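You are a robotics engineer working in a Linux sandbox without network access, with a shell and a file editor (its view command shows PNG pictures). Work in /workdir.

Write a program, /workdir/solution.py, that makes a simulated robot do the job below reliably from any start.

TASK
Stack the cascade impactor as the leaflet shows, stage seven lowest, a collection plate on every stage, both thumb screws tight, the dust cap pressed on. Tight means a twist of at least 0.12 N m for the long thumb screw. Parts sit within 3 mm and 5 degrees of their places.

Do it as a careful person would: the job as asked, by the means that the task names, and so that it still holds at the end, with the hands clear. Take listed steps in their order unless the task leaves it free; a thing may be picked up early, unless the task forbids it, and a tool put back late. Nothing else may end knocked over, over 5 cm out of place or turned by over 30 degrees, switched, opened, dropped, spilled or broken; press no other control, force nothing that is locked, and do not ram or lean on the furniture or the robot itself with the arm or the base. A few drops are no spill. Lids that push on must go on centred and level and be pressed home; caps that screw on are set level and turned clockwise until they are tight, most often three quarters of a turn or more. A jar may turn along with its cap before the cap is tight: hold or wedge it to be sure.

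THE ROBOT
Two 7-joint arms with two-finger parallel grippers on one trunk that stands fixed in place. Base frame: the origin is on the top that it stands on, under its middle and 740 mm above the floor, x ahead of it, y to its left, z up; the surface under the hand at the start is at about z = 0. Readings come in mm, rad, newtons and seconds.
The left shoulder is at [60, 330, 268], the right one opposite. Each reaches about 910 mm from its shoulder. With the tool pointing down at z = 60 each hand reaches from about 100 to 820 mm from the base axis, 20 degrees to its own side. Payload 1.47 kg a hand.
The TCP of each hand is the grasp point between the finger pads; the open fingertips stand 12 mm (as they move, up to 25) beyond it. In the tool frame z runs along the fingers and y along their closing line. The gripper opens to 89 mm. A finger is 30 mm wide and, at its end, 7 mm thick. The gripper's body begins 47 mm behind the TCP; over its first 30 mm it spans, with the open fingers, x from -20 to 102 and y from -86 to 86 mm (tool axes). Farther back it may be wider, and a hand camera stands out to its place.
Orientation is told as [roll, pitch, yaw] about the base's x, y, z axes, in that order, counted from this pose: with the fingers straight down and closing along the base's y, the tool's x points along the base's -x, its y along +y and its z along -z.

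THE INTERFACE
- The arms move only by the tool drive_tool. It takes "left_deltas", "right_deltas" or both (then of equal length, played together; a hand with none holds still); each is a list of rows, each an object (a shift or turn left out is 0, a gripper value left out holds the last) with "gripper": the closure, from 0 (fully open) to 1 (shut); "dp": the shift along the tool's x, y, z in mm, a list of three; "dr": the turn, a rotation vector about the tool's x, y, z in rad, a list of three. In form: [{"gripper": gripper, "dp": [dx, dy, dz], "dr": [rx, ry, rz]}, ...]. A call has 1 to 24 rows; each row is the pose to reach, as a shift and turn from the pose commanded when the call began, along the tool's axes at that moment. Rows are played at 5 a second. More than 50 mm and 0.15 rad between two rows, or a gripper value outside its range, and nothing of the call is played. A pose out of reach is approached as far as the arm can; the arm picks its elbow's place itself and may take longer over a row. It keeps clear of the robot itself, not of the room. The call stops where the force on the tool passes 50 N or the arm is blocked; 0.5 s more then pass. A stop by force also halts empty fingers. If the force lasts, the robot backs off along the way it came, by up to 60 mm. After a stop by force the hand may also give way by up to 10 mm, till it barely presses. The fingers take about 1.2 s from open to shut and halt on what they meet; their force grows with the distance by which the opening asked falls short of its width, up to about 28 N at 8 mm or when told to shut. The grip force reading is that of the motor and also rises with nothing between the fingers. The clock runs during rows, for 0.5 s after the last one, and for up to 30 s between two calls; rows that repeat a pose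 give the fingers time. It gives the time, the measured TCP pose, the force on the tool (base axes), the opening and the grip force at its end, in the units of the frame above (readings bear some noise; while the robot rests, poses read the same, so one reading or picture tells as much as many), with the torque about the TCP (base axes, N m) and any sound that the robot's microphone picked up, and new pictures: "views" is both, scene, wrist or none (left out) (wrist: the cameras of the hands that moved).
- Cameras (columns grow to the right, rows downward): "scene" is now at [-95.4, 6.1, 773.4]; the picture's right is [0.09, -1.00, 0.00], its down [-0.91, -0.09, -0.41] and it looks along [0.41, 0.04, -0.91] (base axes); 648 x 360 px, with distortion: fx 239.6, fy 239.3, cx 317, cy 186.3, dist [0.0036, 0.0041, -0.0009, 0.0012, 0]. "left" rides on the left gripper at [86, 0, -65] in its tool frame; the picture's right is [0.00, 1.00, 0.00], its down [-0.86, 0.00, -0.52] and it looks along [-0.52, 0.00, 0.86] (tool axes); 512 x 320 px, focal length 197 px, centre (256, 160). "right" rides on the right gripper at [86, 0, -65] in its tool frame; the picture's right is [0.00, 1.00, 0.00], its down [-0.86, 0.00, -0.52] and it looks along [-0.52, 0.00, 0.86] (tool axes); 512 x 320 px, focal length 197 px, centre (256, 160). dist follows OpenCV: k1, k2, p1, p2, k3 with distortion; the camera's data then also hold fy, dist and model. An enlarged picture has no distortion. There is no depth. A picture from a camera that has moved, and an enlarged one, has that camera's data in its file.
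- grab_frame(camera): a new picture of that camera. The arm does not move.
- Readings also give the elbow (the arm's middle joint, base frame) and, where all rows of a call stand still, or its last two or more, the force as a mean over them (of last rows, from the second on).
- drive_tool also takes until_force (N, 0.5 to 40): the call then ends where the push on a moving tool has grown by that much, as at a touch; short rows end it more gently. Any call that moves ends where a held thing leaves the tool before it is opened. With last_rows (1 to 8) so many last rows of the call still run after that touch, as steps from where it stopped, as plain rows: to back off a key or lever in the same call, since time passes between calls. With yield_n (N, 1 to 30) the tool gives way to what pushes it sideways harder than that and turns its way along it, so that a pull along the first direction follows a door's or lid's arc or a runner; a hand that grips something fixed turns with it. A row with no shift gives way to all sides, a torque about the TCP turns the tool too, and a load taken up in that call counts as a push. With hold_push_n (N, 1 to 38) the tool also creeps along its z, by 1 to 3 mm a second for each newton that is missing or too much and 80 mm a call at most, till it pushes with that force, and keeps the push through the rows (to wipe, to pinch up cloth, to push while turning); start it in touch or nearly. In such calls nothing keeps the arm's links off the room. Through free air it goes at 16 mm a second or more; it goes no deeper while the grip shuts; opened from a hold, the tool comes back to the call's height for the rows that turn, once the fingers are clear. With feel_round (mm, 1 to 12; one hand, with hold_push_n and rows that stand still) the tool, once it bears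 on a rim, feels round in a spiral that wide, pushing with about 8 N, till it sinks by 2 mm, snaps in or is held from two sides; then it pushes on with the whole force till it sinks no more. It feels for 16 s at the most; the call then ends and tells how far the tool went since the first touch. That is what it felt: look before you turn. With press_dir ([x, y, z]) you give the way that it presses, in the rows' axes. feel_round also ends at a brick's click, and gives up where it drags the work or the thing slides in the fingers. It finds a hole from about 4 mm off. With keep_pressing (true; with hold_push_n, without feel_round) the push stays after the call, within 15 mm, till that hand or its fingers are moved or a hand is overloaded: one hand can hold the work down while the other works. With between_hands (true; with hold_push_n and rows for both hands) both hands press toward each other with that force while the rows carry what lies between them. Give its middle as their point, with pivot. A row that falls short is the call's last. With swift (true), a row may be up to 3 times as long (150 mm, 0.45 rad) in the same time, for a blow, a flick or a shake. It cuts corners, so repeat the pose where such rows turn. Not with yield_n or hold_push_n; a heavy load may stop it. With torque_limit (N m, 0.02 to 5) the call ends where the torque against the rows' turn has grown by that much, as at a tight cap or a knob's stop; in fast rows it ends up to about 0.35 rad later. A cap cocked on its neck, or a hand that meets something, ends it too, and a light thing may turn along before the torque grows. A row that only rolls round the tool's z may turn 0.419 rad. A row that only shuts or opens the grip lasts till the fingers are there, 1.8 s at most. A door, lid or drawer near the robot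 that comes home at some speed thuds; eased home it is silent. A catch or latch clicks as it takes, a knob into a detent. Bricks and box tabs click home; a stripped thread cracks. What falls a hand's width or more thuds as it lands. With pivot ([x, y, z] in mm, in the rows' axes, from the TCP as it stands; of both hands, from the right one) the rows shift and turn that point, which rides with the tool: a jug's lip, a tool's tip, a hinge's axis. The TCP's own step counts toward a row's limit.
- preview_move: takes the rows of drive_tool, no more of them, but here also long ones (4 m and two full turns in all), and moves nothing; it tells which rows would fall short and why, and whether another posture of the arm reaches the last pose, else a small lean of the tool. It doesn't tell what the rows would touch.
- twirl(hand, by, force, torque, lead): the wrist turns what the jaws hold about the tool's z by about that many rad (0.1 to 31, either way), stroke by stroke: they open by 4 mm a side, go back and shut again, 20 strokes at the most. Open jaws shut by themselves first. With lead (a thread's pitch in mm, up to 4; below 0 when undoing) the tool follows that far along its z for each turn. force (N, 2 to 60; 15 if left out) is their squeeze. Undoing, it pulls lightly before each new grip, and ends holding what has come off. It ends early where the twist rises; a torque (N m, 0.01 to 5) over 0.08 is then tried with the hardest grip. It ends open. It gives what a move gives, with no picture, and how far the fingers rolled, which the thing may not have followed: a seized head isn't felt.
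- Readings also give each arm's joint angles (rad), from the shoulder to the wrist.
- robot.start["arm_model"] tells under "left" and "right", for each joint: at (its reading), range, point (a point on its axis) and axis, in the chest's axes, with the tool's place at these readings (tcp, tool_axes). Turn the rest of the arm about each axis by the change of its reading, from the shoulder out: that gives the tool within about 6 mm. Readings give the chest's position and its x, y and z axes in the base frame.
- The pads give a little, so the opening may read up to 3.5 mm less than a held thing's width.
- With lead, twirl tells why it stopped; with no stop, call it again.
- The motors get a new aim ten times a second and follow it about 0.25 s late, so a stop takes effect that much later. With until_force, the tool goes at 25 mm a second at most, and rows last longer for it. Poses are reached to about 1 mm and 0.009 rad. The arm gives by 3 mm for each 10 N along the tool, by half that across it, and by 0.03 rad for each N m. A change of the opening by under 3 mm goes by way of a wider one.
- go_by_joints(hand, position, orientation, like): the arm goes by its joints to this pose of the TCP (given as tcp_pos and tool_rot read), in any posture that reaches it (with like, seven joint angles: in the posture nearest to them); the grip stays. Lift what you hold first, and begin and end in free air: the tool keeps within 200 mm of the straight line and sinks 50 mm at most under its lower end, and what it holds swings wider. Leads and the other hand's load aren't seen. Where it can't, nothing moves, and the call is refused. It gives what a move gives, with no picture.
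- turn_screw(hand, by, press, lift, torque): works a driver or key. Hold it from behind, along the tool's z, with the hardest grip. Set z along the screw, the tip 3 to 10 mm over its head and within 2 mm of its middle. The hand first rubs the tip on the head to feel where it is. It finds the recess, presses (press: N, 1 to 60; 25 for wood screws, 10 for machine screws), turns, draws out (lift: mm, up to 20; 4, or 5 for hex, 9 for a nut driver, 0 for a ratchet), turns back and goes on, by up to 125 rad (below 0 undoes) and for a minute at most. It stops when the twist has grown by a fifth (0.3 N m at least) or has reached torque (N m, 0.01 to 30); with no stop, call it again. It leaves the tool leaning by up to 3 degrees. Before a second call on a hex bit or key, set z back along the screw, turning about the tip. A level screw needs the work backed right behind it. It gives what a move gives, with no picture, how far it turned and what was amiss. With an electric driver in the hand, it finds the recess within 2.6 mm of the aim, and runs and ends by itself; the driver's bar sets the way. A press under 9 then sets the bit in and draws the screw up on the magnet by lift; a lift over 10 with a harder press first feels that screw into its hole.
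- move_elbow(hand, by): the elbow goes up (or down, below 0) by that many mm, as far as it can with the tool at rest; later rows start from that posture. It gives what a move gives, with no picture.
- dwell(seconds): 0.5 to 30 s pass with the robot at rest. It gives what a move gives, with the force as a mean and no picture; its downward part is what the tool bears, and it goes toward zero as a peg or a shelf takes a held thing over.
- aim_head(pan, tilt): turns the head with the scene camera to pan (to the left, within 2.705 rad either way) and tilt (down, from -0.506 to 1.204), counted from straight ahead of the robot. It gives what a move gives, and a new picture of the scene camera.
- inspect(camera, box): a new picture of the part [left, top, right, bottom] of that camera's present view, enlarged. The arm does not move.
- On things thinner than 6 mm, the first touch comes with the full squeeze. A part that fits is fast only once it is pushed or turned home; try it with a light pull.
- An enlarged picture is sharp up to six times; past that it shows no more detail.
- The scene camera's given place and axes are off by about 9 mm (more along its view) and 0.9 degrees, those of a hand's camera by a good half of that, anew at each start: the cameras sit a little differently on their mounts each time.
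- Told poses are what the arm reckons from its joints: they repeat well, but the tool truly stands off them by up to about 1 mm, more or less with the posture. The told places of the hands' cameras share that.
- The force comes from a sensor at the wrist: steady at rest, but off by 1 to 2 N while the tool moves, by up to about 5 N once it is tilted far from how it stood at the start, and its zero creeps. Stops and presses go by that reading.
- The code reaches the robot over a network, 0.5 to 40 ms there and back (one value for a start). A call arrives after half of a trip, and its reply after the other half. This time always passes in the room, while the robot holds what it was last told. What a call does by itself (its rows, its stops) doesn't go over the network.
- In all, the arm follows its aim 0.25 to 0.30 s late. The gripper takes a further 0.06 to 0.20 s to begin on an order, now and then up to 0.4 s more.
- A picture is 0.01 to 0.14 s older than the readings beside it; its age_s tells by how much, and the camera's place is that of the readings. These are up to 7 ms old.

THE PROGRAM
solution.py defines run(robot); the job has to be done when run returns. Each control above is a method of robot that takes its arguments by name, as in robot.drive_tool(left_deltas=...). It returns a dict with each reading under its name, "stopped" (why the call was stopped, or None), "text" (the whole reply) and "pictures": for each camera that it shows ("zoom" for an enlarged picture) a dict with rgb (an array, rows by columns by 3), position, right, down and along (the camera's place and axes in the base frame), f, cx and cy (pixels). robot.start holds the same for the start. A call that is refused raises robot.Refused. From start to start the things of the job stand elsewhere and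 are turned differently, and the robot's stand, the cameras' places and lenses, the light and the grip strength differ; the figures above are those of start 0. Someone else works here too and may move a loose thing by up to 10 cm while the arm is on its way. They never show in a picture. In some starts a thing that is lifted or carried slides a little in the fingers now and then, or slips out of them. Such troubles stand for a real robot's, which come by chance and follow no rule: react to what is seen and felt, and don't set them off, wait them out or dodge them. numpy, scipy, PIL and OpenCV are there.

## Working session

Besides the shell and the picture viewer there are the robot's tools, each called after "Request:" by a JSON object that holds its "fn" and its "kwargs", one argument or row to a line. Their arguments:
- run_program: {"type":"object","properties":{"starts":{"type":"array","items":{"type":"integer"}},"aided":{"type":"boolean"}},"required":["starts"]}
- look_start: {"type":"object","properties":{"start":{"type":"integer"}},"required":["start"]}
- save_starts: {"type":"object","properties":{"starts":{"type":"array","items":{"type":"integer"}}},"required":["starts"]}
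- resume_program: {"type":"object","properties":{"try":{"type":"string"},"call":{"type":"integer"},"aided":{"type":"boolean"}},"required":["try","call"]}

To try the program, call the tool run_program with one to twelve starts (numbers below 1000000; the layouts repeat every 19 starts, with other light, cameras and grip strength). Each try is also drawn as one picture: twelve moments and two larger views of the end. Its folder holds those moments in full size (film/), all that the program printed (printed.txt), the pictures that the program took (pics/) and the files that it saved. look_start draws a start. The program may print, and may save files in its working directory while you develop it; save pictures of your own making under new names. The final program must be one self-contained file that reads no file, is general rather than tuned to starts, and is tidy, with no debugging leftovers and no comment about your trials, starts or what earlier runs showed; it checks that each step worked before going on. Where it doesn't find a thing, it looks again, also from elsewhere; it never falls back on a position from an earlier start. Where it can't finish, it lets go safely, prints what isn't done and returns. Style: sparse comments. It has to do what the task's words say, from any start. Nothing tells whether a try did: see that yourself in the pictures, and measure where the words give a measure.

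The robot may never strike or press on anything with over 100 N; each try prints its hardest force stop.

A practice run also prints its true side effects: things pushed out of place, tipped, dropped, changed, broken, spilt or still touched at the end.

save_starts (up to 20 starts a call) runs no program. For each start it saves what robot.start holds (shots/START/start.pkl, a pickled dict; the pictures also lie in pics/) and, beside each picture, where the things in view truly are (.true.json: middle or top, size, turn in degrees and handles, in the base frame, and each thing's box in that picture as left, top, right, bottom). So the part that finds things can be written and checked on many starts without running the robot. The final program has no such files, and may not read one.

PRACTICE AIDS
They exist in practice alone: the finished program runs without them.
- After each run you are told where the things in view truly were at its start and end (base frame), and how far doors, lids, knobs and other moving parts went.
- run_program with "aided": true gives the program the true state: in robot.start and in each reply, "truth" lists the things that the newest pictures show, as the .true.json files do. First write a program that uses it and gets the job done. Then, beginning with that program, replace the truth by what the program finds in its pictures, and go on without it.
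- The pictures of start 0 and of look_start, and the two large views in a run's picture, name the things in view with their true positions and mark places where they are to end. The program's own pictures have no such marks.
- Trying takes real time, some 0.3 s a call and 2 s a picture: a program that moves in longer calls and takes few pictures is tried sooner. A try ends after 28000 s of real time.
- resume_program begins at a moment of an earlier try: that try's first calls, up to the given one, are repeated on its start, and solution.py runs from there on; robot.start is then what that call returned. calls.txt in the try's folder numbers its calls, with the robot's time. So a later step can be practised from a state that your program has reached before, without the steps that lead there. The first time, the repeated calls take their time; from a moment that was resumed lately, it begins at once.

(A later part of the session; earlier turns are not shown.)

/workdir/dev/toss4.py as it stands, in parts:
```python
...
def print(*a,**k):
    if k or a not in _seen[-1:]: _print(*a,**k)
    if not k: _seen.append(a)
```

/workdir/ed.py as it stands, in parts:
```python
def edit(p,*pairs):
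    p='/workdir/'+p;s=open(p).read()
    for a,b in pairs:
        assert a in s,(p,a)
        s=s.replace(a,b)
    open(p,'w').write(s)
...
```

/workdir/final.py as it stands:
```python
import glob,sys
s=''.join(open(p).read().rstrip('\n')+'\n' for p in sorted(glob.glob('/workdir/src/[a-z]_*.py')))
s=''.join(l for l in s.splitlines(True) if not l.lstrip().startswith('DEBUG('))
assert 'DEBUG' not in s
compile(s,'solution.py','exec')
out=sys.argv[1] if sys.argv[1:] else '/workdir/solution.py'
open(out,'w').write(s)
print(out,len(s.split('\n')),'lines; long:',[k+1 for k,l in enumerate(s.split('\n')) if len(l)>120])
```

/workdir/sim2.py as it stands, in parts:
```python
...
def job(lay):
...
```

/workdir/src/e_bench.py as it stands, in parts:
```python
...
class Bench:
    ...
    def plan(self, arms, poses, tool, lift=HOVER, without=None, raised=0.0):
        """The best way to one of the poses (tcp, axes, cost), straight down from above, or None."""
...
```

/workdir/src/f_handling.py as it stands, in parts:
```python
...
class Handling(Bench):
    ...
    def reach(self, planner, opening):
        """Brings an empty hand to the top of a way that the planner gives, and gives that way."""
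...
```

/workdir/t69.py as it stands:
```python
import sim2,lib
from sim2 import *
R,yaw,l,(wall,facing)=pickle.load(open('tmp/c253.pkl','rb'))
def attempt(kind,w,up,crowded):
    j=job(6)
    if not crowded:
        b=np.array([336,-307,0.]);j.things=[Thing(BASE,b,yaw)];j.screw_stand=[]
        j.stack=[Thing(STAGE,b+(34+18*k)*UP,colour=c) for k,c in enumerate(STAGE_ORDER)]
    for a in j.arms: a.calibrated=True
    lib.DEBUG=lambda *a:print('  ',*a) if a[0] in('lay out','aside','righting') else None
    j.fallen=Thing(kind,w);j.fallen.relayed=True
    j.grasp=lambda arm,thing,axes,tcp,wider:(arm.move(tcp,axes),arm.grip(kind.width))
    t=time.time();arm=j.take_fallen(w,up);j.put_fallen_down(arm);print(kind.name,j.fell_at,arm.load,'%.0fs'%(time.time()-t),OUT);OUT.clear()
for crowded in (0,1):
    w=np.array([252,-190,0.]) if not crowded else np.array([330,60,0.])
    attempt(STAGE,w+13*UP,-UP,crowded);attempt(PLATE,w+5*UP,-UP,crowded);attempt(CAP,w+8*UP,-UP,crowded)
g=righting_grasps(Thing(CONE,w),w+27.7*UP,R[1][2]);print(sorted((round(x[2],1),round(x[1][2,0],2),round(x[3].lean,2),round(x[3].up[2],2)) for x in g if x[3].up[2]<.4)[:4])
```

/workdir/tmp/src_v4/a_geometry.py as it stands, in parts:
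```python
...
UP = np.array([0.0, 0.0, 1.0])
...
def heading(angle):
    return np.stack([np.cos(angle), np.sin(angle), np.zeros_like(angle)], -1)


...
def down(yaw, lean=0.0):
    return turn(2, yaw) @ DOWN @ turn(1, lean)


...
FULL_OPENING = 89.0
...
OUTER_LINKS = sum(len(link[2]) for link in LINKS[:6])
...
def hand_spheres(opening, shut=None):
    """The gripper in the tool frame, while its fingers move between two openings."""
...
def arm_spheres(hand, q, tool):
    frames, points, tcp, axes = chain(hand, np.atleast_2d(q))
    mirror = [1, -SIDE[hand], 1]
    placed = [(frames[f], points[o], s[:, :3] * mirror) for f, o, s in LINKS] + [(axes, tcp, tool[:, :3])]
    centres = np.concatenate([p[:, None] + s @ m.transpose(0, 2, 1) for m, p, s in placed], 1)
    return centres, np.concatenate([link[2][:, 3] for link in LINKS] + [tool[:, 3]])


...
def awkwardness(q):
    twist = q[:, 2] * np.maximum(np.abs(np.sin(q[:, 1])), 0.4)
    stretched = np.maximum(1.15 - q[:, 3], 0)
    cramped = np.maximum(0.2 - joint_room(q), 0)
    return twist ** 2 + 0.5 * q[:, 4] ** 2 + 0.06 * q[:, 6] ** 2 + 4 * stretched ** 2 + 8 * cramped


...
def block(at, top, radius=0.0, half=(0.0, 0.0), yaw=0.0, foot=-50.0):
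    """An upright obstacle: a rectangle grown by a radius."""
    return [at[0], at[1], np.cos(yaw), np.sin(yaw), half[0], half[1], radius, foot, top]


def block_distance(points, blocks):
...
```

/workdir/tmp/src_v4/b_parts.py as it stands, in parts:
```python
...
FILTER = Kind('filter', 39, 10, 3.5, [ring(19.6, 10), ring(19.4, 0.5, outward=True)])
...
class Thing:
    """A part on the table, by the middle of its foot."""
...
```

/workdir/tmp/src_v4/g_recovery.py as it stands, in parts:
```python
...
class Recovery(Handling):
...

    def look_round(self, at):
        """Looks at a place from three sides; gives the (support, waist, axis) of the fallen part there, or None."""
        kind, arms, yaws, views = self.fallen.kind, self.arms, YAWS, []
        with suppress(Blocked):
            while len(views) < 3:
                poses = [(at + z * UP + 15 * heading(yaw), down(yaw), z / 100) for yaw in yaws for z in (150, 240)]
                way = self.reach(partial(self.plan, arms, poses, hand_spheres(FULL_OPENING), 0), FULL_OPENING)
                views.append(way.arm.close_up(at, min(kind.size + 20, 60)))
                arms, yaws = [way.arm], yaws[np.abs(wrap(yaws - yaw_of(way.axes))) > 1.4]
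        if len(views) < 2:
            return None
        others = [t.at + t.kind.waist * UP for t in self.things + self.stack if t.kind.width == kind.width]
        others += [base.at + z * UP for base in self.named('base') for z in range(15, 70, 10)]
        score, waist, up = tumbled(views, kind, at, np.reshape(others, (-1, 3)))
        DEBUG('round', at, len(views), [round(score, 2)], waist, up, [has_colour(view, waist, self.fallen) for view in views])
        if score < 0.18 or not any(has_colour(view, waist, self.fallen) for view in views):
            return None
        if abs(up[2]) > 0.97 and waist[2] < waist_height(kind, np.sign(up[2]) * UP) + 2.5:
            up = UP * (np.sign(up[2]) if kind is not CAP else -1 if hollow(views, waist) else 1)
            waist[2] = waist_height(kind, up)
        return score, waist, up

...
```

```bash
cd /workdir; cut -c1-260 runs/051_start277/debug.txt | tail -22; cat tmp/t78.txt | cut -c1-250; cat tmp/sim_v5.txt | cut -c1-330
```

```text
214 FAILED WAY right [158.25 316.08  34.21] [ 0.42  1.44  1.4   1.15 -0.69  1.34 -1.45] 1.97
214 TROUBLE filter no hand gets there
221 review [320.06 232.44  34.  ] [320.27 231.1   34.13] 0.67 0.66 0.63
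222 on top None
230 route 60 1 39 3
233    * preview_move right right hand would fall short: row 2, 3 (row 2: the arm would meet the robot's body; short by 8.0 mm and 0.017 rad; no clear posture reaches the last pose from here)
233 FAILED WAY right [149.48 304.59  34.21] [ 1.84  0.41 -0.64  2.14  1.53  0.67 -2.  ] 2.31
234 route 60 81 34 4
237 route 60 3 36 3
240    * preview_move left left hand would fall short: row 3 (row 3: the arm would meet the robot's body; short by 12.0 mm and 0.035 rad; no clear posture reaches the last pose from here)
240 FAILED WAY left [158.9  323.13  34.21] [-1.56  1.37  1.66  2.5  -0.8   1.88 -2.15] 2.33
240 route 500 1 99 8
248    * preview_move left left hand would fall short: row 3 (row 3: the arm would meet the robot's body; short by 20.0 mm and 0.052 rad; no clear posture reaches the last pose from here)
248 FAILED WAY left [158.01 329.9   34.21] [ 1.38  1.51 -1.69  2.48  0.87  2.03  2.15] 2.91
248 route 60 141 35 5
252 route 60 18 34 3
255    * preview_move right right hand would fall short: row 2, 3 (row 2: the arm would meet the robot's body; short by 3.0 mm and 0.017 rad; no clear posture reaches the last pose from here)
255 FAILED WAY right [145.83 300.5   34.21] [ 0.23  0.63  1.04  2.24  0.33  0.15 -1.35] 3.25
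255 route 60 6 50 3
260    * preview_move left left hand would fall short: row 2, 3 (row 2: the arm would meet the robot's body; short by 6.0 mm and 0.017 rad; no clear posture reaches the last pose from here)
260 FAILED WAY left [149.48 304.59  34.21] [-0.28 -0.46  1.21  2.69  0.19  1.32  2.65] 3.43
260 TROUBLE filter no hand gets there
266 253_right [('plate', (48.0, 233.0), 0.45)] [('plate', (48.0, 233.0), 0.45), ('cone', (-11.0, 40.0), 0.28)]
266 463_left [] [('plate', (43.0, -21.0), 0.36)]
266 644_right [('black stage', (85.0, -255.0), 0.32)] [('plate', (54.0, -283.0), 0.38), ('screw', (17.0, -23.0), 0.48)]
267 007_scene [('screw', (-44.0, -82.0), 0.51)] [('plate', (5.0, -325.0), 0.35), ('screw', (-44.0, -82.0), 0.51)]
267 050_right [] [('black stage', (18.0, -63.0), 0.27), ('screw', (17.0, -20.0), 0.52)]
267 243_right [] [('cone', (45.0, 11.0), 0.28)]
267 690_right [('black stage', (-20.0, -61.0), 0.29)] [('black stage', (-20.0, -62.0), 0.3), ('plate', (2.0, 332.0), 0.42)]
268 007_scene [] [('screw', (33.0, -23.0), 0.63), ('screw', (33.0, 6.0), 0.51), ('plate', (44.0, 292.0), 0.3)]
268 020_right [] [('cone', (33.0, 30.0), 0.31), ('plate', (110.0, -301.0), 0.35)]
268 190_left [] [('plate', (104.0, 354.0), 0.35)]
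268 476_right [] [('plate', (93.0, 286.0), 0.33), ('plate', (45.0, 31.0), 0.32)]
268 657_left [] [('plate', (14.0, 306.0), 0.31)]
269 006_scene [] [('screw', (38.0, 22.0), 0.57), ('screw', (38.0, -6.0), 0.53)]
269 801_right [] [('plate', (72.0, -273.0), 0.3)]
270 064_right [] [('plate', (6.0, -294.0), 0.31)]
270 348_left [] [('plate', (40.0, -20.0), 0.4)]
271 029_right [] [('plate', (30.0, -367.0), 0.35)]
272 331_left [] [('cone', (-29.0, -40.0), 0.27)]
272 549_right [] [('cone', (54.0, 8.0), 0.28)]
273 006_scene [('cap', (36.0, -58.0), 0.65)] [('cap', (36.0, -58.0), 0.65), ('screw', (32.0, -12.0), 0.57), ('plate', (38.0, -293.0), 0.35), ('screw', (32.0, 15.0), 0.46)]
274 006_scene [] [('plate', (-16.0, -321.0), 0.32)]
274 671_left [] [('plate', (44.0, 24.0), 0.35)]
274 1058_left [] [('plate', (108.0, 322.0), 0.37)]
275 006_scene [('plate', (146.0, -352.0), 0.42), ('screw', (59.0, -226.0), 0.51)] [('plate', (146.0, -352.0), 0.42), ('screw', (35.0, 19.0), 0.62), ('plate', (28.0, -301.0), 0.32), ('screw', (59.0, -226.0), 0.51), ('screw', (35.0, -10.0), 0.48)]
275 135_right [] [('plate', (69.0, 287.0), 0.33)]
275 363_left [] [('plate', (39.0, -7.0), 0.33)]
275 523_left [] [('plate', (102.0, 342.0), 0.31)]
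276 020_right [] [('plate', (93.0, -284.0), 0.33)]
276 389_right [] [('cone', (-30.0, 45.0), 0.3)]
345 views
0 31s 564 153 pla:g1.3,relay,r pla:g1.2,relay,r pla:g2.8,relay,r
1 37s 576 153 pla:R288/133/5,g1.9,relay,l pla:g2.1,relay,l yok:g2.3,relay,l scr:g1.4,r scr:roll5.5 scr:g1.5,r tig:roll5.5
2 24s 529 149 fil:relay,l pla:g1.7,l pla:R0/125/6,g1.5,relay,l cap:g2.2,l
3 27s 553 149 bla:l1.2 pur:g1.3,relay,r blu:g1.4,relay,r yel:g1.6,r scr:g1.6,r
4 34s 560 153 fil:relay,l bla:<make way yoke >,relay,r pla:g1.9,relay,r scr:g1.4,r(-0.40)1.6
5 29s 540 145 blu:g1.8,relay,r pla:g1.3,l pla:g1.9,r pla:g2.0,R389/144/6,R0/268/5,l scr:g1.2,r(-0.40)1.4 scr:g1.3,r(-0.40)1.4
6 21s 540 153 yel:relay,r ora:g1.2,relay,r red:g1.4,relay,r
7 22s 539 149 bla:<make way yoke >,relay,l cap:g2.0,relay,l
8 54s 663 176 sur:<ease [175. 354.   0.] [ 37.24 -21.5    0.  ]>,<TOUCH d -3>,<TOUCH d -5>,<TOUCH d -3>,<TOUCH d -5> bla:relay,r pla:R242/125/6,r pur:relay,r blu:relay,r pla:r1.3 gre:r1.2 pla:R47/198/4,l(-0.20)1.6 yel:l(-0.20)1.6 pla:l1.3 ora:l1.3 pla:g1.8,relay,l pla:g2.2,relay,l yok:l1.6 scr:roll5.4 tig:roll5.3 tig:roll5.1
9 30s 564 157 bla:<make way yoke >,g1.2,relay,r pur:g1.2,relay,l red:relay,l pla:g2.3,relay,l scr:g1.6,r(-0.40)1.6
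10 33s 524 145 pla:R368/241/6,g1.4,R795/300/6,l cap:g1.2,relay,l
11 26s 533 149 fil:g2.2,relay,r pla:g1.4,l yok:g2.4,relay,l
12 41s 528 145 pur:g1.6,l pla:R1015/269/6,g1.4,R381/149/6,relay,r
multiprocessing.pool.RemoteTraceback: 
"""
Traceback (most recent call last):
  File "/workdir/sim.py", line 100, in one
    j=job(lay);t0=time.time();txt=[]
  File "/workdir/sim.py", line 90, in job
    things,j.fixtures,_=M[lay%19]
                        ~^^^^^^^^
KeyError: 13
"""

The above exception was the direct cause of the following exception:

Traceback (most recent call last):
  File "/workdir/sim.py", line 113, in <module>
    with Pool(2) as p: p.map(one,L,1)
                       ~~~~~^^^^^^^^^
KeyError: 13
14 37s 542 153 fil:r1.3 bla:relay,r1.3 pla:r1.3 pur:r1.2 blu:R1086/318/6,R626/320/6,r yel:relay,r ora:g1.2,relay,r scr:roll5.3 tig:roll5.1
15 31s 562 153 fil:g2.3,relay,l blu:g3.1,relay,r pla:g1.2,relay,l scr:g1.4,r
16 27s 521 145 pla:g1.4,relay,l
17 40s 634 172 sur:<ease [183. 309.   0.] [ 41.53 -11.13   0.  ]>,<TOUCH d -1>,<TOUCH d -3>,<TOUCH d -3> bla:relay,r pur:g1.5,r blu:relay,r yel:g2.1,relay,r ora:l1.2 red:g1.7,l pla:g1.8,relay,l cap:g1.2,l
18 29s 544 153 bla:relay,r gre:relay,r pla:g1.3,relay,r
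```

```bash
cd /workdir && grep -v "route\|calib" runs/051_start277/debug.txt | sed 's/preview_move [a-z]* [a-z]* hand would fall short: //; s/the arm would meet the robot.s body/BODY/; s/no clear posture reaches the last pose from here/noclear/' | cut -c1-200 | head -34; grep -v "route\|calib" runs/0[2-4]*_start*/debug.txt 2>/dev/null | grep "seen filter right \[13[0-9]\.[0-9]* 26" | head -3 | cut -c1-250
```

```text
148 STATE
160    * row 3 (row 3: BODY; short by 14.0 mm and 0.035 rad; noclear)
160 FAILED WAY right [157.77 316.73  34.21] [ 0.83  0.95  0.39  1.17  0.38  1.25 -1.95] -1.74
163    * row 3 (row 3: BODY; short by 22.0 mm and 0.052 rad; noclear)
163 FAILED WAY right [155.16 310.42  34.21] [ 1.22  0.68 -0.19  1.59  0.95  1.11 -2.1 ] -0.58
168    * row 3 (row 3: BODY; short by 12.0 mm and 0.035 rad; noclear)
168 FAILED WAY left [158.67 323.49  34.21] [ 1.32 -0.29 -1.31  2.59 -0.2   1.35 -2.9 ] -0.16
173    * row 3 (row 3: BODY; short by 22.0 mm and 0.052 rad; noclear)
173 FAILED WAY right [155.16 310.42  34.21] [ 0.47  0.83  0.78  1.65  0.2   0.83 -1.7 ] 0.18
177    * row 2, 3 (row 2: BODY; short by 6.0 mm and 0.017 rad; noclear)
177 FAILED WAY left [149.25 304.95  34.21] [-0.27 -0.46  1.21  2.7   0.19  1.32  2.65] 0.63
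177 TROUBLE filter no hand gets there
183 review [319.74 232.93  34.  ] [320.08 231.25  34.08] 0.67 0.66 0.63
184 on top None
194    * row 3 (row 3: BODY; short by 12.0 mm and 0.035 rad; noclear)
194 FAILED WAY right [158.25 316.08  34.21] [ 1.49  1.1  -0.87  1.1   1.36  1.69 -2.25] 1.0
200    * row 2, 3 (row 2: BODY; short by 17.0 mm and 0.052 rad; noclear)
200 FAILED WAY left [149.73 341.39  34.21] [ 0.21 -0.45 -1.12  2.73 -0.15  1.3  -2.65] 1.19
205    * row 2, 3 (row 2: BODY; short by 8.0 mm and 0.017 rad; noclear)
205 FAILED WAY right [149.73 304.3   34.21] [ 0.67  0.41  0.64  2.18  1.12  0.27 -1.85] 1.26
210    * row 2, 3 (row 2: BODY; short by 5.0 mm and 0.017 rad; noclear)
210 FAILED WAY left [153.96 336.43  34.21] [-1.9  -0.49  1.27  2.65  0.48  1.45  2.9 ] 1.43
214    * row 3 (row 3: BODY; short by 12.0 mm and 0.035 rad; noclear)
214 FAILED WAY right [158.25 316.08  34.21] [ 0.42  1.44  1.4   1.15 -0.69  1.34 -1.45] 1.97
214 TROUBLE filter no hand gets there
221 review [320.06 232.44  34.  ] [320.27 231.1   34.13] 0.67 0.66 0.63
222 on top None
233    * row 2, 3 (row 2: BODY; short by 8.0 mm and 0.017 rad; noclear)
233 FAILED WAY right [149.48 304.59  34.21] [ 1.84  0.41 -0.64  2.14  1.53  0.67 -2.  ] 2.31
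240    * row 3 (row 3: BODY; short by 12.0 mm and 0.035 rad; noclear)
240 FAILED WAY left [158.9  323.13  34.21] [-1.56  1.37  1.66  2.5  -0.8   1.88 -2.15] 2.33
248    * row 3 (row 3: BODY; short by 20.0 mm and 0.052 rad; noclear)
248 FAILED WAY left [158.01 329.9   34.21] [ 1.38  1.51 -1.69  2.48  0.87  2.03  2.15] 2.91
255    * row 2, 3 (row 2: BODY; short by 3.0 mm and 0.017 rad; noclear)
runs/027_start144/debug.txt:62 seen filter right [130.26 268.33   0.  ] ('filter', array([133.42, 263.98,   0.14]), 0.64) cost 3.98 [ 0.75  0.72  0.66  1.98 -0.38  0.31  2.62]
runs/031_start220/debug.txt:229 seen filter right [134.91 263.84   0.  ] ('filter', array([133.71, 264.65,   0.04]), 0.6) cost 2.23 [1.04 0.63 0.37 1.92 0.31 0.44 1.83]
runs/032_start220/debug.txt:203 seen filter right [131.38 263.41   0.  ] ('filter', array([133.97, 264.39,   0.51]), 0.59) cost 2.35 [1.09 0.65 0.3  1.82 0.36 0.61 1.55]
```

```bash
cd /workdir && export OMP_NUM_THREADS=1; mkdir -p tmp/src_rake && cp src/*.py tmp/src_rake/; cp tmp/src_v4/c_vision.py tmp/src_v4/f_handling.py src/; cat > e83.py <<'E'
from ed import edit
edit('src/g_recovery.py',
('''    def look_round(self, at):
''','''    def plan_look(self, arms, at, yaws):
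        """A way to look at a place in an easy posture with room about it, or None."""
        poses = [(at + z * UP + 15 * heading(yaw), down(yaw), z / 100) for yaw in yaws for z in (150, 240)]
        way = self.plan(arms, poses, hand_spheres(FULL_OPENING), 0)
        return way if way and way.cost < 4.5 else None

    def look_round(self, at):
'''),
('''                poses = [(at + z * UP + 15 * heading(yaw), down(yaw), z / 100) for yaw in yaws for z in (150, 240)]
                way = self.reach(partial(self.plan, arms, poses, hand_spheres(FULL_OPENING), 0), FULL_OPENING)
''','''                way = self.reach(partial(self.plan_look, arms, at, yaws), FULL_OPENING)
'''))
E
python3 e83.py; diff -r src tmp/src_v4 | grep -v pycache | cut -c1-150; cat > t79.py <<'E'
import sim2,lib
from sim2 import *
lay=int(sys.argv[1]);j=job(lay)
if lay==11: j.fixtures[-1]=block(np.array([646.5,-159.65,0]) + 500 * heading(-0.7565), 2000, 0, (500, 2000), -0.7565)
else: j.fixtures[-1][6]=20
for a in j.arms:a.calibrated=True
R=j.arms[0].robot;_g=R.go_by_joints;log=[]
def g(hand,position,orientation,like):
    qq=np.linspace(R.q[hand],like,20);c,r=arm_spheres(hand,qq,hand_spheres(89));d=block_distance(c,j.fixtures[-1:])-r
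    log.append((d[:,:OUTER_LINKS].min(),d[:,OUTER_LINKS:].min(),-awkwardness(qq).max()));return _g(hand,position,orientation,like)
R.go_by_joints=g
n=[0]
def tb(views,*a): n[0]=len(views);return 0,np.zeros(3),UP
lib.tumbled=tb;lib.has_colour=lambda *a:False
j.fallen=Thing(FILTER,np.zeros(3));rng=np.random.default_rng(1);t=time.time()
spots=[(-45,-376),(-111,-502),(466,86),(60,15),(134,323)]*(lay==11)+[tuple(p) for p in rng.uniform([-200,-550],[700,600],(60,2)).round()]
for p in spots:
    at=np.r_[p,13.]
    if block_distance(at,j.fixtures)<15 or block_distance(at,j.fixtures[-1:])>860: continue
    if time.time()-t>50: break
    log.clear();n[0]=0;j.look_round(at);print(at[:2].astype(int),n[0],np.min(log,0).round(1) if log else '',end='; ',flush=True)
print()
E
python3 t79.py 11 > tmp/a.txt & python3 t79.py 0 > tmp/b.txt; wait; cat tmp/a.txt tmp/b.txt | tr -s ' '
```

```text
diff -r src/e_bench.py tmp/src_v4/e_bench.py
7d6
< CONTORTED = 3.5
104c103
<                 q = q[ordinary(q) & (awkwardness(q) < CONTORTED)]
---
>                 q = q[ordinary(q)]
diff -r src/g_recovery.py tmp/src_v4/g_recovery.py
58,63d57
<     def plan_look(self, arms, at, yaws):
<         """A way to look at a place in an easy posture with room about it, or None."""
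<         poses = [(at + z * UP + 15 * heading(yaw), down(yaw), z / 100) for yaw in yaws for z in (150, 240)]
<         way = self.plan(arms, poses, hand_spheres(FULL_OPENING), 0)
<         return way if way and way.cost < 4.5 else None
< 
69c63,64
<                 way = self.reach(partial(self.plan_look, arms, at, yaws), FULL_OPENING)
---
>                 poses = [(at + z * UP + 15 * heading(yaw), down(yaw), z / 100) for yaw in yaws for z in (150, 240)]
>                 way = self.reach(partial(self.plan, arms, poses, hand_spheres(FULL_OPENING), 0), FULL_OPENING)
[ -45 -376] 0 ; [-111 -502] 3 [176.4 35.7 -0.2]; [466 86] 3 [148.1 20.9 -0.2]; [60 15] 3 [190.1 203.4 -0.4]; [134 323] 0 ; [261 543] 3 [582.8 362.1 -0.3]; [ 81 -63] 3 [103.2 208.1 -0.4]; [478 69] 3 [115.9 180. -0.4]; [ 97 357] 0 ; [ 73 -28] 3 [ 95.3 180. -0.3]; [-79 -86] 2 [ 56.1 285.5 -0.3]; [ -17 -248] 3 [106.3 258.8 -0.3]; [237 578] 3 [134.4 280.8 -0.2]; [665 284] 3 [372.9 184.9 -0.2]; [ 287 -232] 3 [152.4 110.3 -0.5]; [ 264 -417] 3 [205.3 16.8 -0.4]; [361 343] 3 [190.6 25.5 -0.3]; [352 505] 3 [634.9 476.3 -0.2]; [-164 58] 3 [630.2 370.9 -0.5]; [ 213 -478] 3 [191.2 16.9 -0.7]; [377 431] 3 [202.3 21.8 -0.4]; [ 334 -251] 2 [122.7 26.4 -0.6]; [260 316] 3 [122.7 78.1 -0.6]; [415 355] 3 [158.8 252.8 -0.4]; [-28 373] 0 ; [ -28 -456] 3 [158.8 51.5 -1. ]; [570 440] 3 [181.3 191.2 -1. ]; [ 47 -542] 3 [181.3 74.5 -0.4]; [381 278] 3 [191.5 65.6 -0.4]; [ 552 -226] 0 ; [ -6 185] 3 [191.5 62. -0.4]; [525 558] 3 [158.8 280.8 -0.2]; [-65 5] 0 ; [406 507] 3 [611.8 491.2 -0.2]; [544 468] 3 [533.6 402.2 -0.2]; [ 138 -186] 3 [382.9 175.1 -0.6]; [ 422 -345] 0 ; [ 157 -543] 3 [158.8 16.2 -0.6]; [ 36 -66] 3 [32.6 16.2 -0.5]; [-105 178] 3 [132.7 280.8 -0.5]; [142 284] 0 ; [581 177] 3 [378.3 169.8 -0.2]; [ 289 -324] 3 [156.2 34.2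 -0.2]; [ 31 -466] 2 [188.7 36.1 -0.3]; [ 32 328] 0 ; [139 -66] 3 [167.7 157.3 -0.5]; [398 -26] 3 [388.9 162.1 -0.5]; 
[261 543] 3 [185. 129.1 -0.2]; [ 81 -63] 3 [ 71.2 129.1 -0.4]; [478 69] 3 [102.1 177.5 -0.2]; [ 97 357] 0 ; [ 73 -28] 3 [ 79. 177.5 -0.3]; [-79 -86] 2 [ 31.8 265.7 -0.3]; [ -17 -248] 3 [121.2 249.4 -0.3]; [237 578] 3 [110.9 261.3 -0.2]; [665 284] 3 [380.4 197.8 -0.2]; [ 287 -232] 3 [131.5 95.4 -0.2]; [ 264 -417] 3 [182.3 5.5 -0.3]; [361 343] 3 [181.2 5.5 -0.3]; [352 505] 3 [630.7 480.7 -0.2]; [-164 58] 3 [629. 370. -0.5]; [ 213 -478] 2 [206.8 2. -0.7]; [377 431] 3 [206.8 2. -0.2]; [ 334 -251] 3 [162. 21. -0.3]; [260 316] 3 [174.6 81.4 -0.4]; [415 355] 3 [134.6 246.6 -0.4]; [-28 373] 0 ; [ -28 -456] 3 [134.6 29.4 -1. ]; [570 440] 3 [158.6 159. -1. ]; [ 47 -542] 3 [158.6 44.3 -0.4]; [381 278] 3 [170. 32.5 -0.4]; [ 552 -226] 0 ; [ -6 185] 3 [170. 39. -0.4]; [525 558] 3 [134.6 261.3 -0.2]; [-65 5] 0 ; [406 507] 3 [622.2 506.3 -0.2]; [544 468] 3 [541.8 417.3 -0.2]; [ 394 -268] 3 [134.6 10.5 -0.2]; [ 138 -186] 3 [134.6 26.4 -0.2]; [ 422 -345] 0 ; [ 157 -543] 0 ; [ 36 -66] 3 [ 73.7 193.4 -0.5]; [-105 178] 3 [106.5 261.3 -0.5]; [142 284] 0 ; [581 177] 3 [381.4 176.9 -0.2]; [ 289 -324] 3 [131.6 24.9 -0.2]; [ 31 -466] 2 [167. 16.6 -0.3]; [ 32 328] 0 ; [139 -66] 3 [105.2 23.3 -0.3]; [398 -26] 3 [105.2 165.5 -0.2]; 
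```

```bash
cd /workdir && export OMP_NUM_THREADS=1; cat > e84.py <<'E'
from ed import edit
edit('src/g_recovery.py',
('''        poses = [(at + z * UP + 15 * heading(yaw), down(yaw), z / 100) for yaw in yaws for z in (150, 240)]
''','''        poses = [(at + height * UP + ahead * heading(yaw), down(yaw), cost) for yaw in yaws
                 for height, ahead, cost in ((150, 15, 0), (240, 15, 0.9), (170, -70, 1.2))]
'''),("way.cost < 4.5","way.cost < 3"))
E
python3 e84.py; python3 t79.py 11 > tmp/a.txt & timeout 100 python3 t69.py | grep -v "^  "; wait; cat tmp/a.txt | tr -s ' '; python3 final.py && python3 lint.py solution.py | grep -v "unused local"; cp solution.py tmp/final_v5.py; rm -rf tmp/src_v5; cp -r src tmp/src_v5; grep -c DEBUG solution.py; python3 -c "import solution"; diff tmp/final_v4.py solution.py
```

```text
stage [ 256. -110.    0.] None 1s []
plate [ 256. -110.    0.] None 1s []
cap [ 232. -122.    0.] None 1s []
stage [340. -38.   0.] None 3s []
plate [340. -26.   0.] None 3s []
cap [328. -26.   0.] None 1s []
[(np.float64(5.1), np.float64(0.0), np.float64(-0.01), np.float64(-0.4)), (np.float64(5.1), np.float64(0.0), np.float64(0.01), np.float64(-0.4)), (np.float64(5.7), np.float64(-0.25), np.float64(-0.26), np.float64(-0.4)), (np.float64(5.7), np.float64(-0.25), np.float64(-0.24), np.float64(-0.4))]
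[ -45 -376] 0 [144.7 34.8 -0. ]; [-111 -502] 3 [144.7 219.6 -0.2]; [466 86] 3 [148.1 20.9 -0.2]; [60 15] 3 [190.1 203.4 -0.4]; [134 323] 0 ; [261 543] 3 [580.4 362.2 -0.3]; [ 81 -63] 3 [103.2 208.1 -0.4]; [478 69] 3 [115.9 180. -0.4]; [ 97 357] 0 ; [ 73 -28] 3 [ 95.3 180. -0.4]; [-79 -86] 3 [ 86.9 335.1 -0.3]; [ -17 -248] 0 [ 23.8 334.5 -0.1]; [237 578] 3 [ 23.8 280.8 -0.2]; [665 284] 3 [372.9 184.9 -0.2]; [ 287 -232] 3 [152.4 110.3 -0.5]; [ 264 -417] 3 [205.3 16.8 -0.4]; [361 343] 3 [190.6 25.5 -0.3]; [352 505] 3 [634.9 476.3 -0.2]; [-164 58] 3 [630.2 370.9 -0.5]; [ 213 -478] 3 [191.2 16.9 -0.7]; [377 431] 3 [202.3 21.8 -0.4]; [ 334 -251] 3 [188.2 26.4 -0.3]; [260 316] 3 [177. 163.8 -0.4]; [415 355] 3 [158.8 252.8 -0.4]; [-28 373] 0 [449.4 448.2 -0.2]; [ -28 -456] 3 [158.8 51.5 -1. ]; [570 440] 3 [181.3 191.2 -1. ]; [ 47 -542] 3 [181.3 74.5 -0.4]; [381 278] 3 [191.5 65.6 -0.4]; [ 552 -226] 0 ; [ -6 185] 3 [191.5 62. -0.4]; [525 558] 3 [158.8 280.8 -0.2]; [-65 5] 0 ; [406 507] 3 [611.8 491.2 -0.2]; [544 468] 3 [533.6 402.2 -0.2]; [ 138 -186] 3 [382.9 175.1 -0.6]; [ 422 -345] 0 [158.8 21.1 -0.6]; [ 157 -543] 3 [175.5 16.2 -0.6]; [ 36 -66] 3 [32.6 16.2 -0.4]; [-105 178] 3 [103. 280.8 -0.3]; [142 284] 2 [155. 175.3 -0.6]; 
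/workdir/solution.py 2392 lines; long: []
0
1079a1080
> CONTORTED = 3.5
1176c1177
<                 q = q[ordinary(q)]
---
>                 q = q[ordinary(q) & (awkwardness(q) < CONTORTED)]
1790a1792,1798
>     def plan_look(self, arms, at, yaws):
>         """A way to look at a place in an easy posture with room about it, or None."""
>         poses = [(at + height * UP + ahead * heading(yaw), down(yaw), cost) for yaw in yaws
>                  for height, ahead, cost in ((150, 15, 0), (240, 15, 0.9), (170, -70, 1.2))]
>         way = self.plan(arms, poses, hand_spheres(FULL_OPENING), 0)
>         return way if way and way.cost < 3 else None
> 
1796,1797c1804
<                 poses = [(at + z * UP + 15 * heading(yaw), down(yaw), z / 100) for yaw in yaws for z in (150, 240)]
<                 way = self.reach(partial(self.plan, arms, poses, hand_spheres(FULL_OPENING), 0), FULL_OPENING)
---
>                 way = self.reach(partial(self.plan_look, arms, at, yaws), FULL_OPENING)
```

```bash
cd /workdir && export OMP_NUM_THREADS=1; cat > e85.py <<'E'
from ed import edit
edit('src/g_recovery.py',
('''        way = self.plan(arms, poses, hand_spheres(FULL_OPENING), 0)
        return way if way and way.cost < 3 else None
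''','''        ways = (self.plan(some, poses, hand_spheres(FULL_OPENING), 0) for some in (arms, self.arms))
        return next((way for way in ways if way and way.cost < 3), None)
'''),("A way to look at a place in an easy posture with room about it, or None.","A way to look at a place in an easy posture with room about it, by these arms if possible, or None."))
E
python3 e85.py; sed -i 's/time.time()-t>50/time.time()-t>28/' t79.py; python3 t79.py 11 | tr -s ' '; python3 final.py && python3 lint.py solution.py | grep -v "unused local"; cp solution.py tmp/final_v5.py; rm -rf tmp/src_v5; cp -r src tmp/src_v5; grep -c DEBUG solution.py; python3 -c "import solution"
```

```text
[ -45 -376] 0 [144.7 34.8 -0. ]; [-111 -502] 3 [144.7 219.6 -0.2]; [466 86] 3 [148.1 20.9 -0.2]; [60 15] 3 [190.1 203.4 -0.4]; [134 323] 0 ; [261 543] 3 [580.4 362.2 -0.3]; [ 81 -63] 3 [103.2 208.1 -0.4]; [478 69] 3 [115.9 180. -0.4]; [ 97 357] 0 ; [ 73 -28] 3 [ 95.3 180. -0.4]; [-79 -86] 3 [ 86.9 335.1 -0.3]; [ -17 -248] 3 [23.8 28.2 -0.5]; [237 578] 3 [134.4 209.6 -0.2]; [665 284] 3 [372.9 184.9 -0.2]; [ 287 -232] 3 [152.4 110.3 -0.5]; [ 264 -417] 3 [205.3 16.8 -0.4]; [361 343] 3 [190.6 25.5 -0.3]; [352 505] 3 [634.9 476.3 -0.2]; [-164 58] 3 [630.2 370.9 -0.5]; 
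/workdir/solution.py 2392 lines; long: []
0
```

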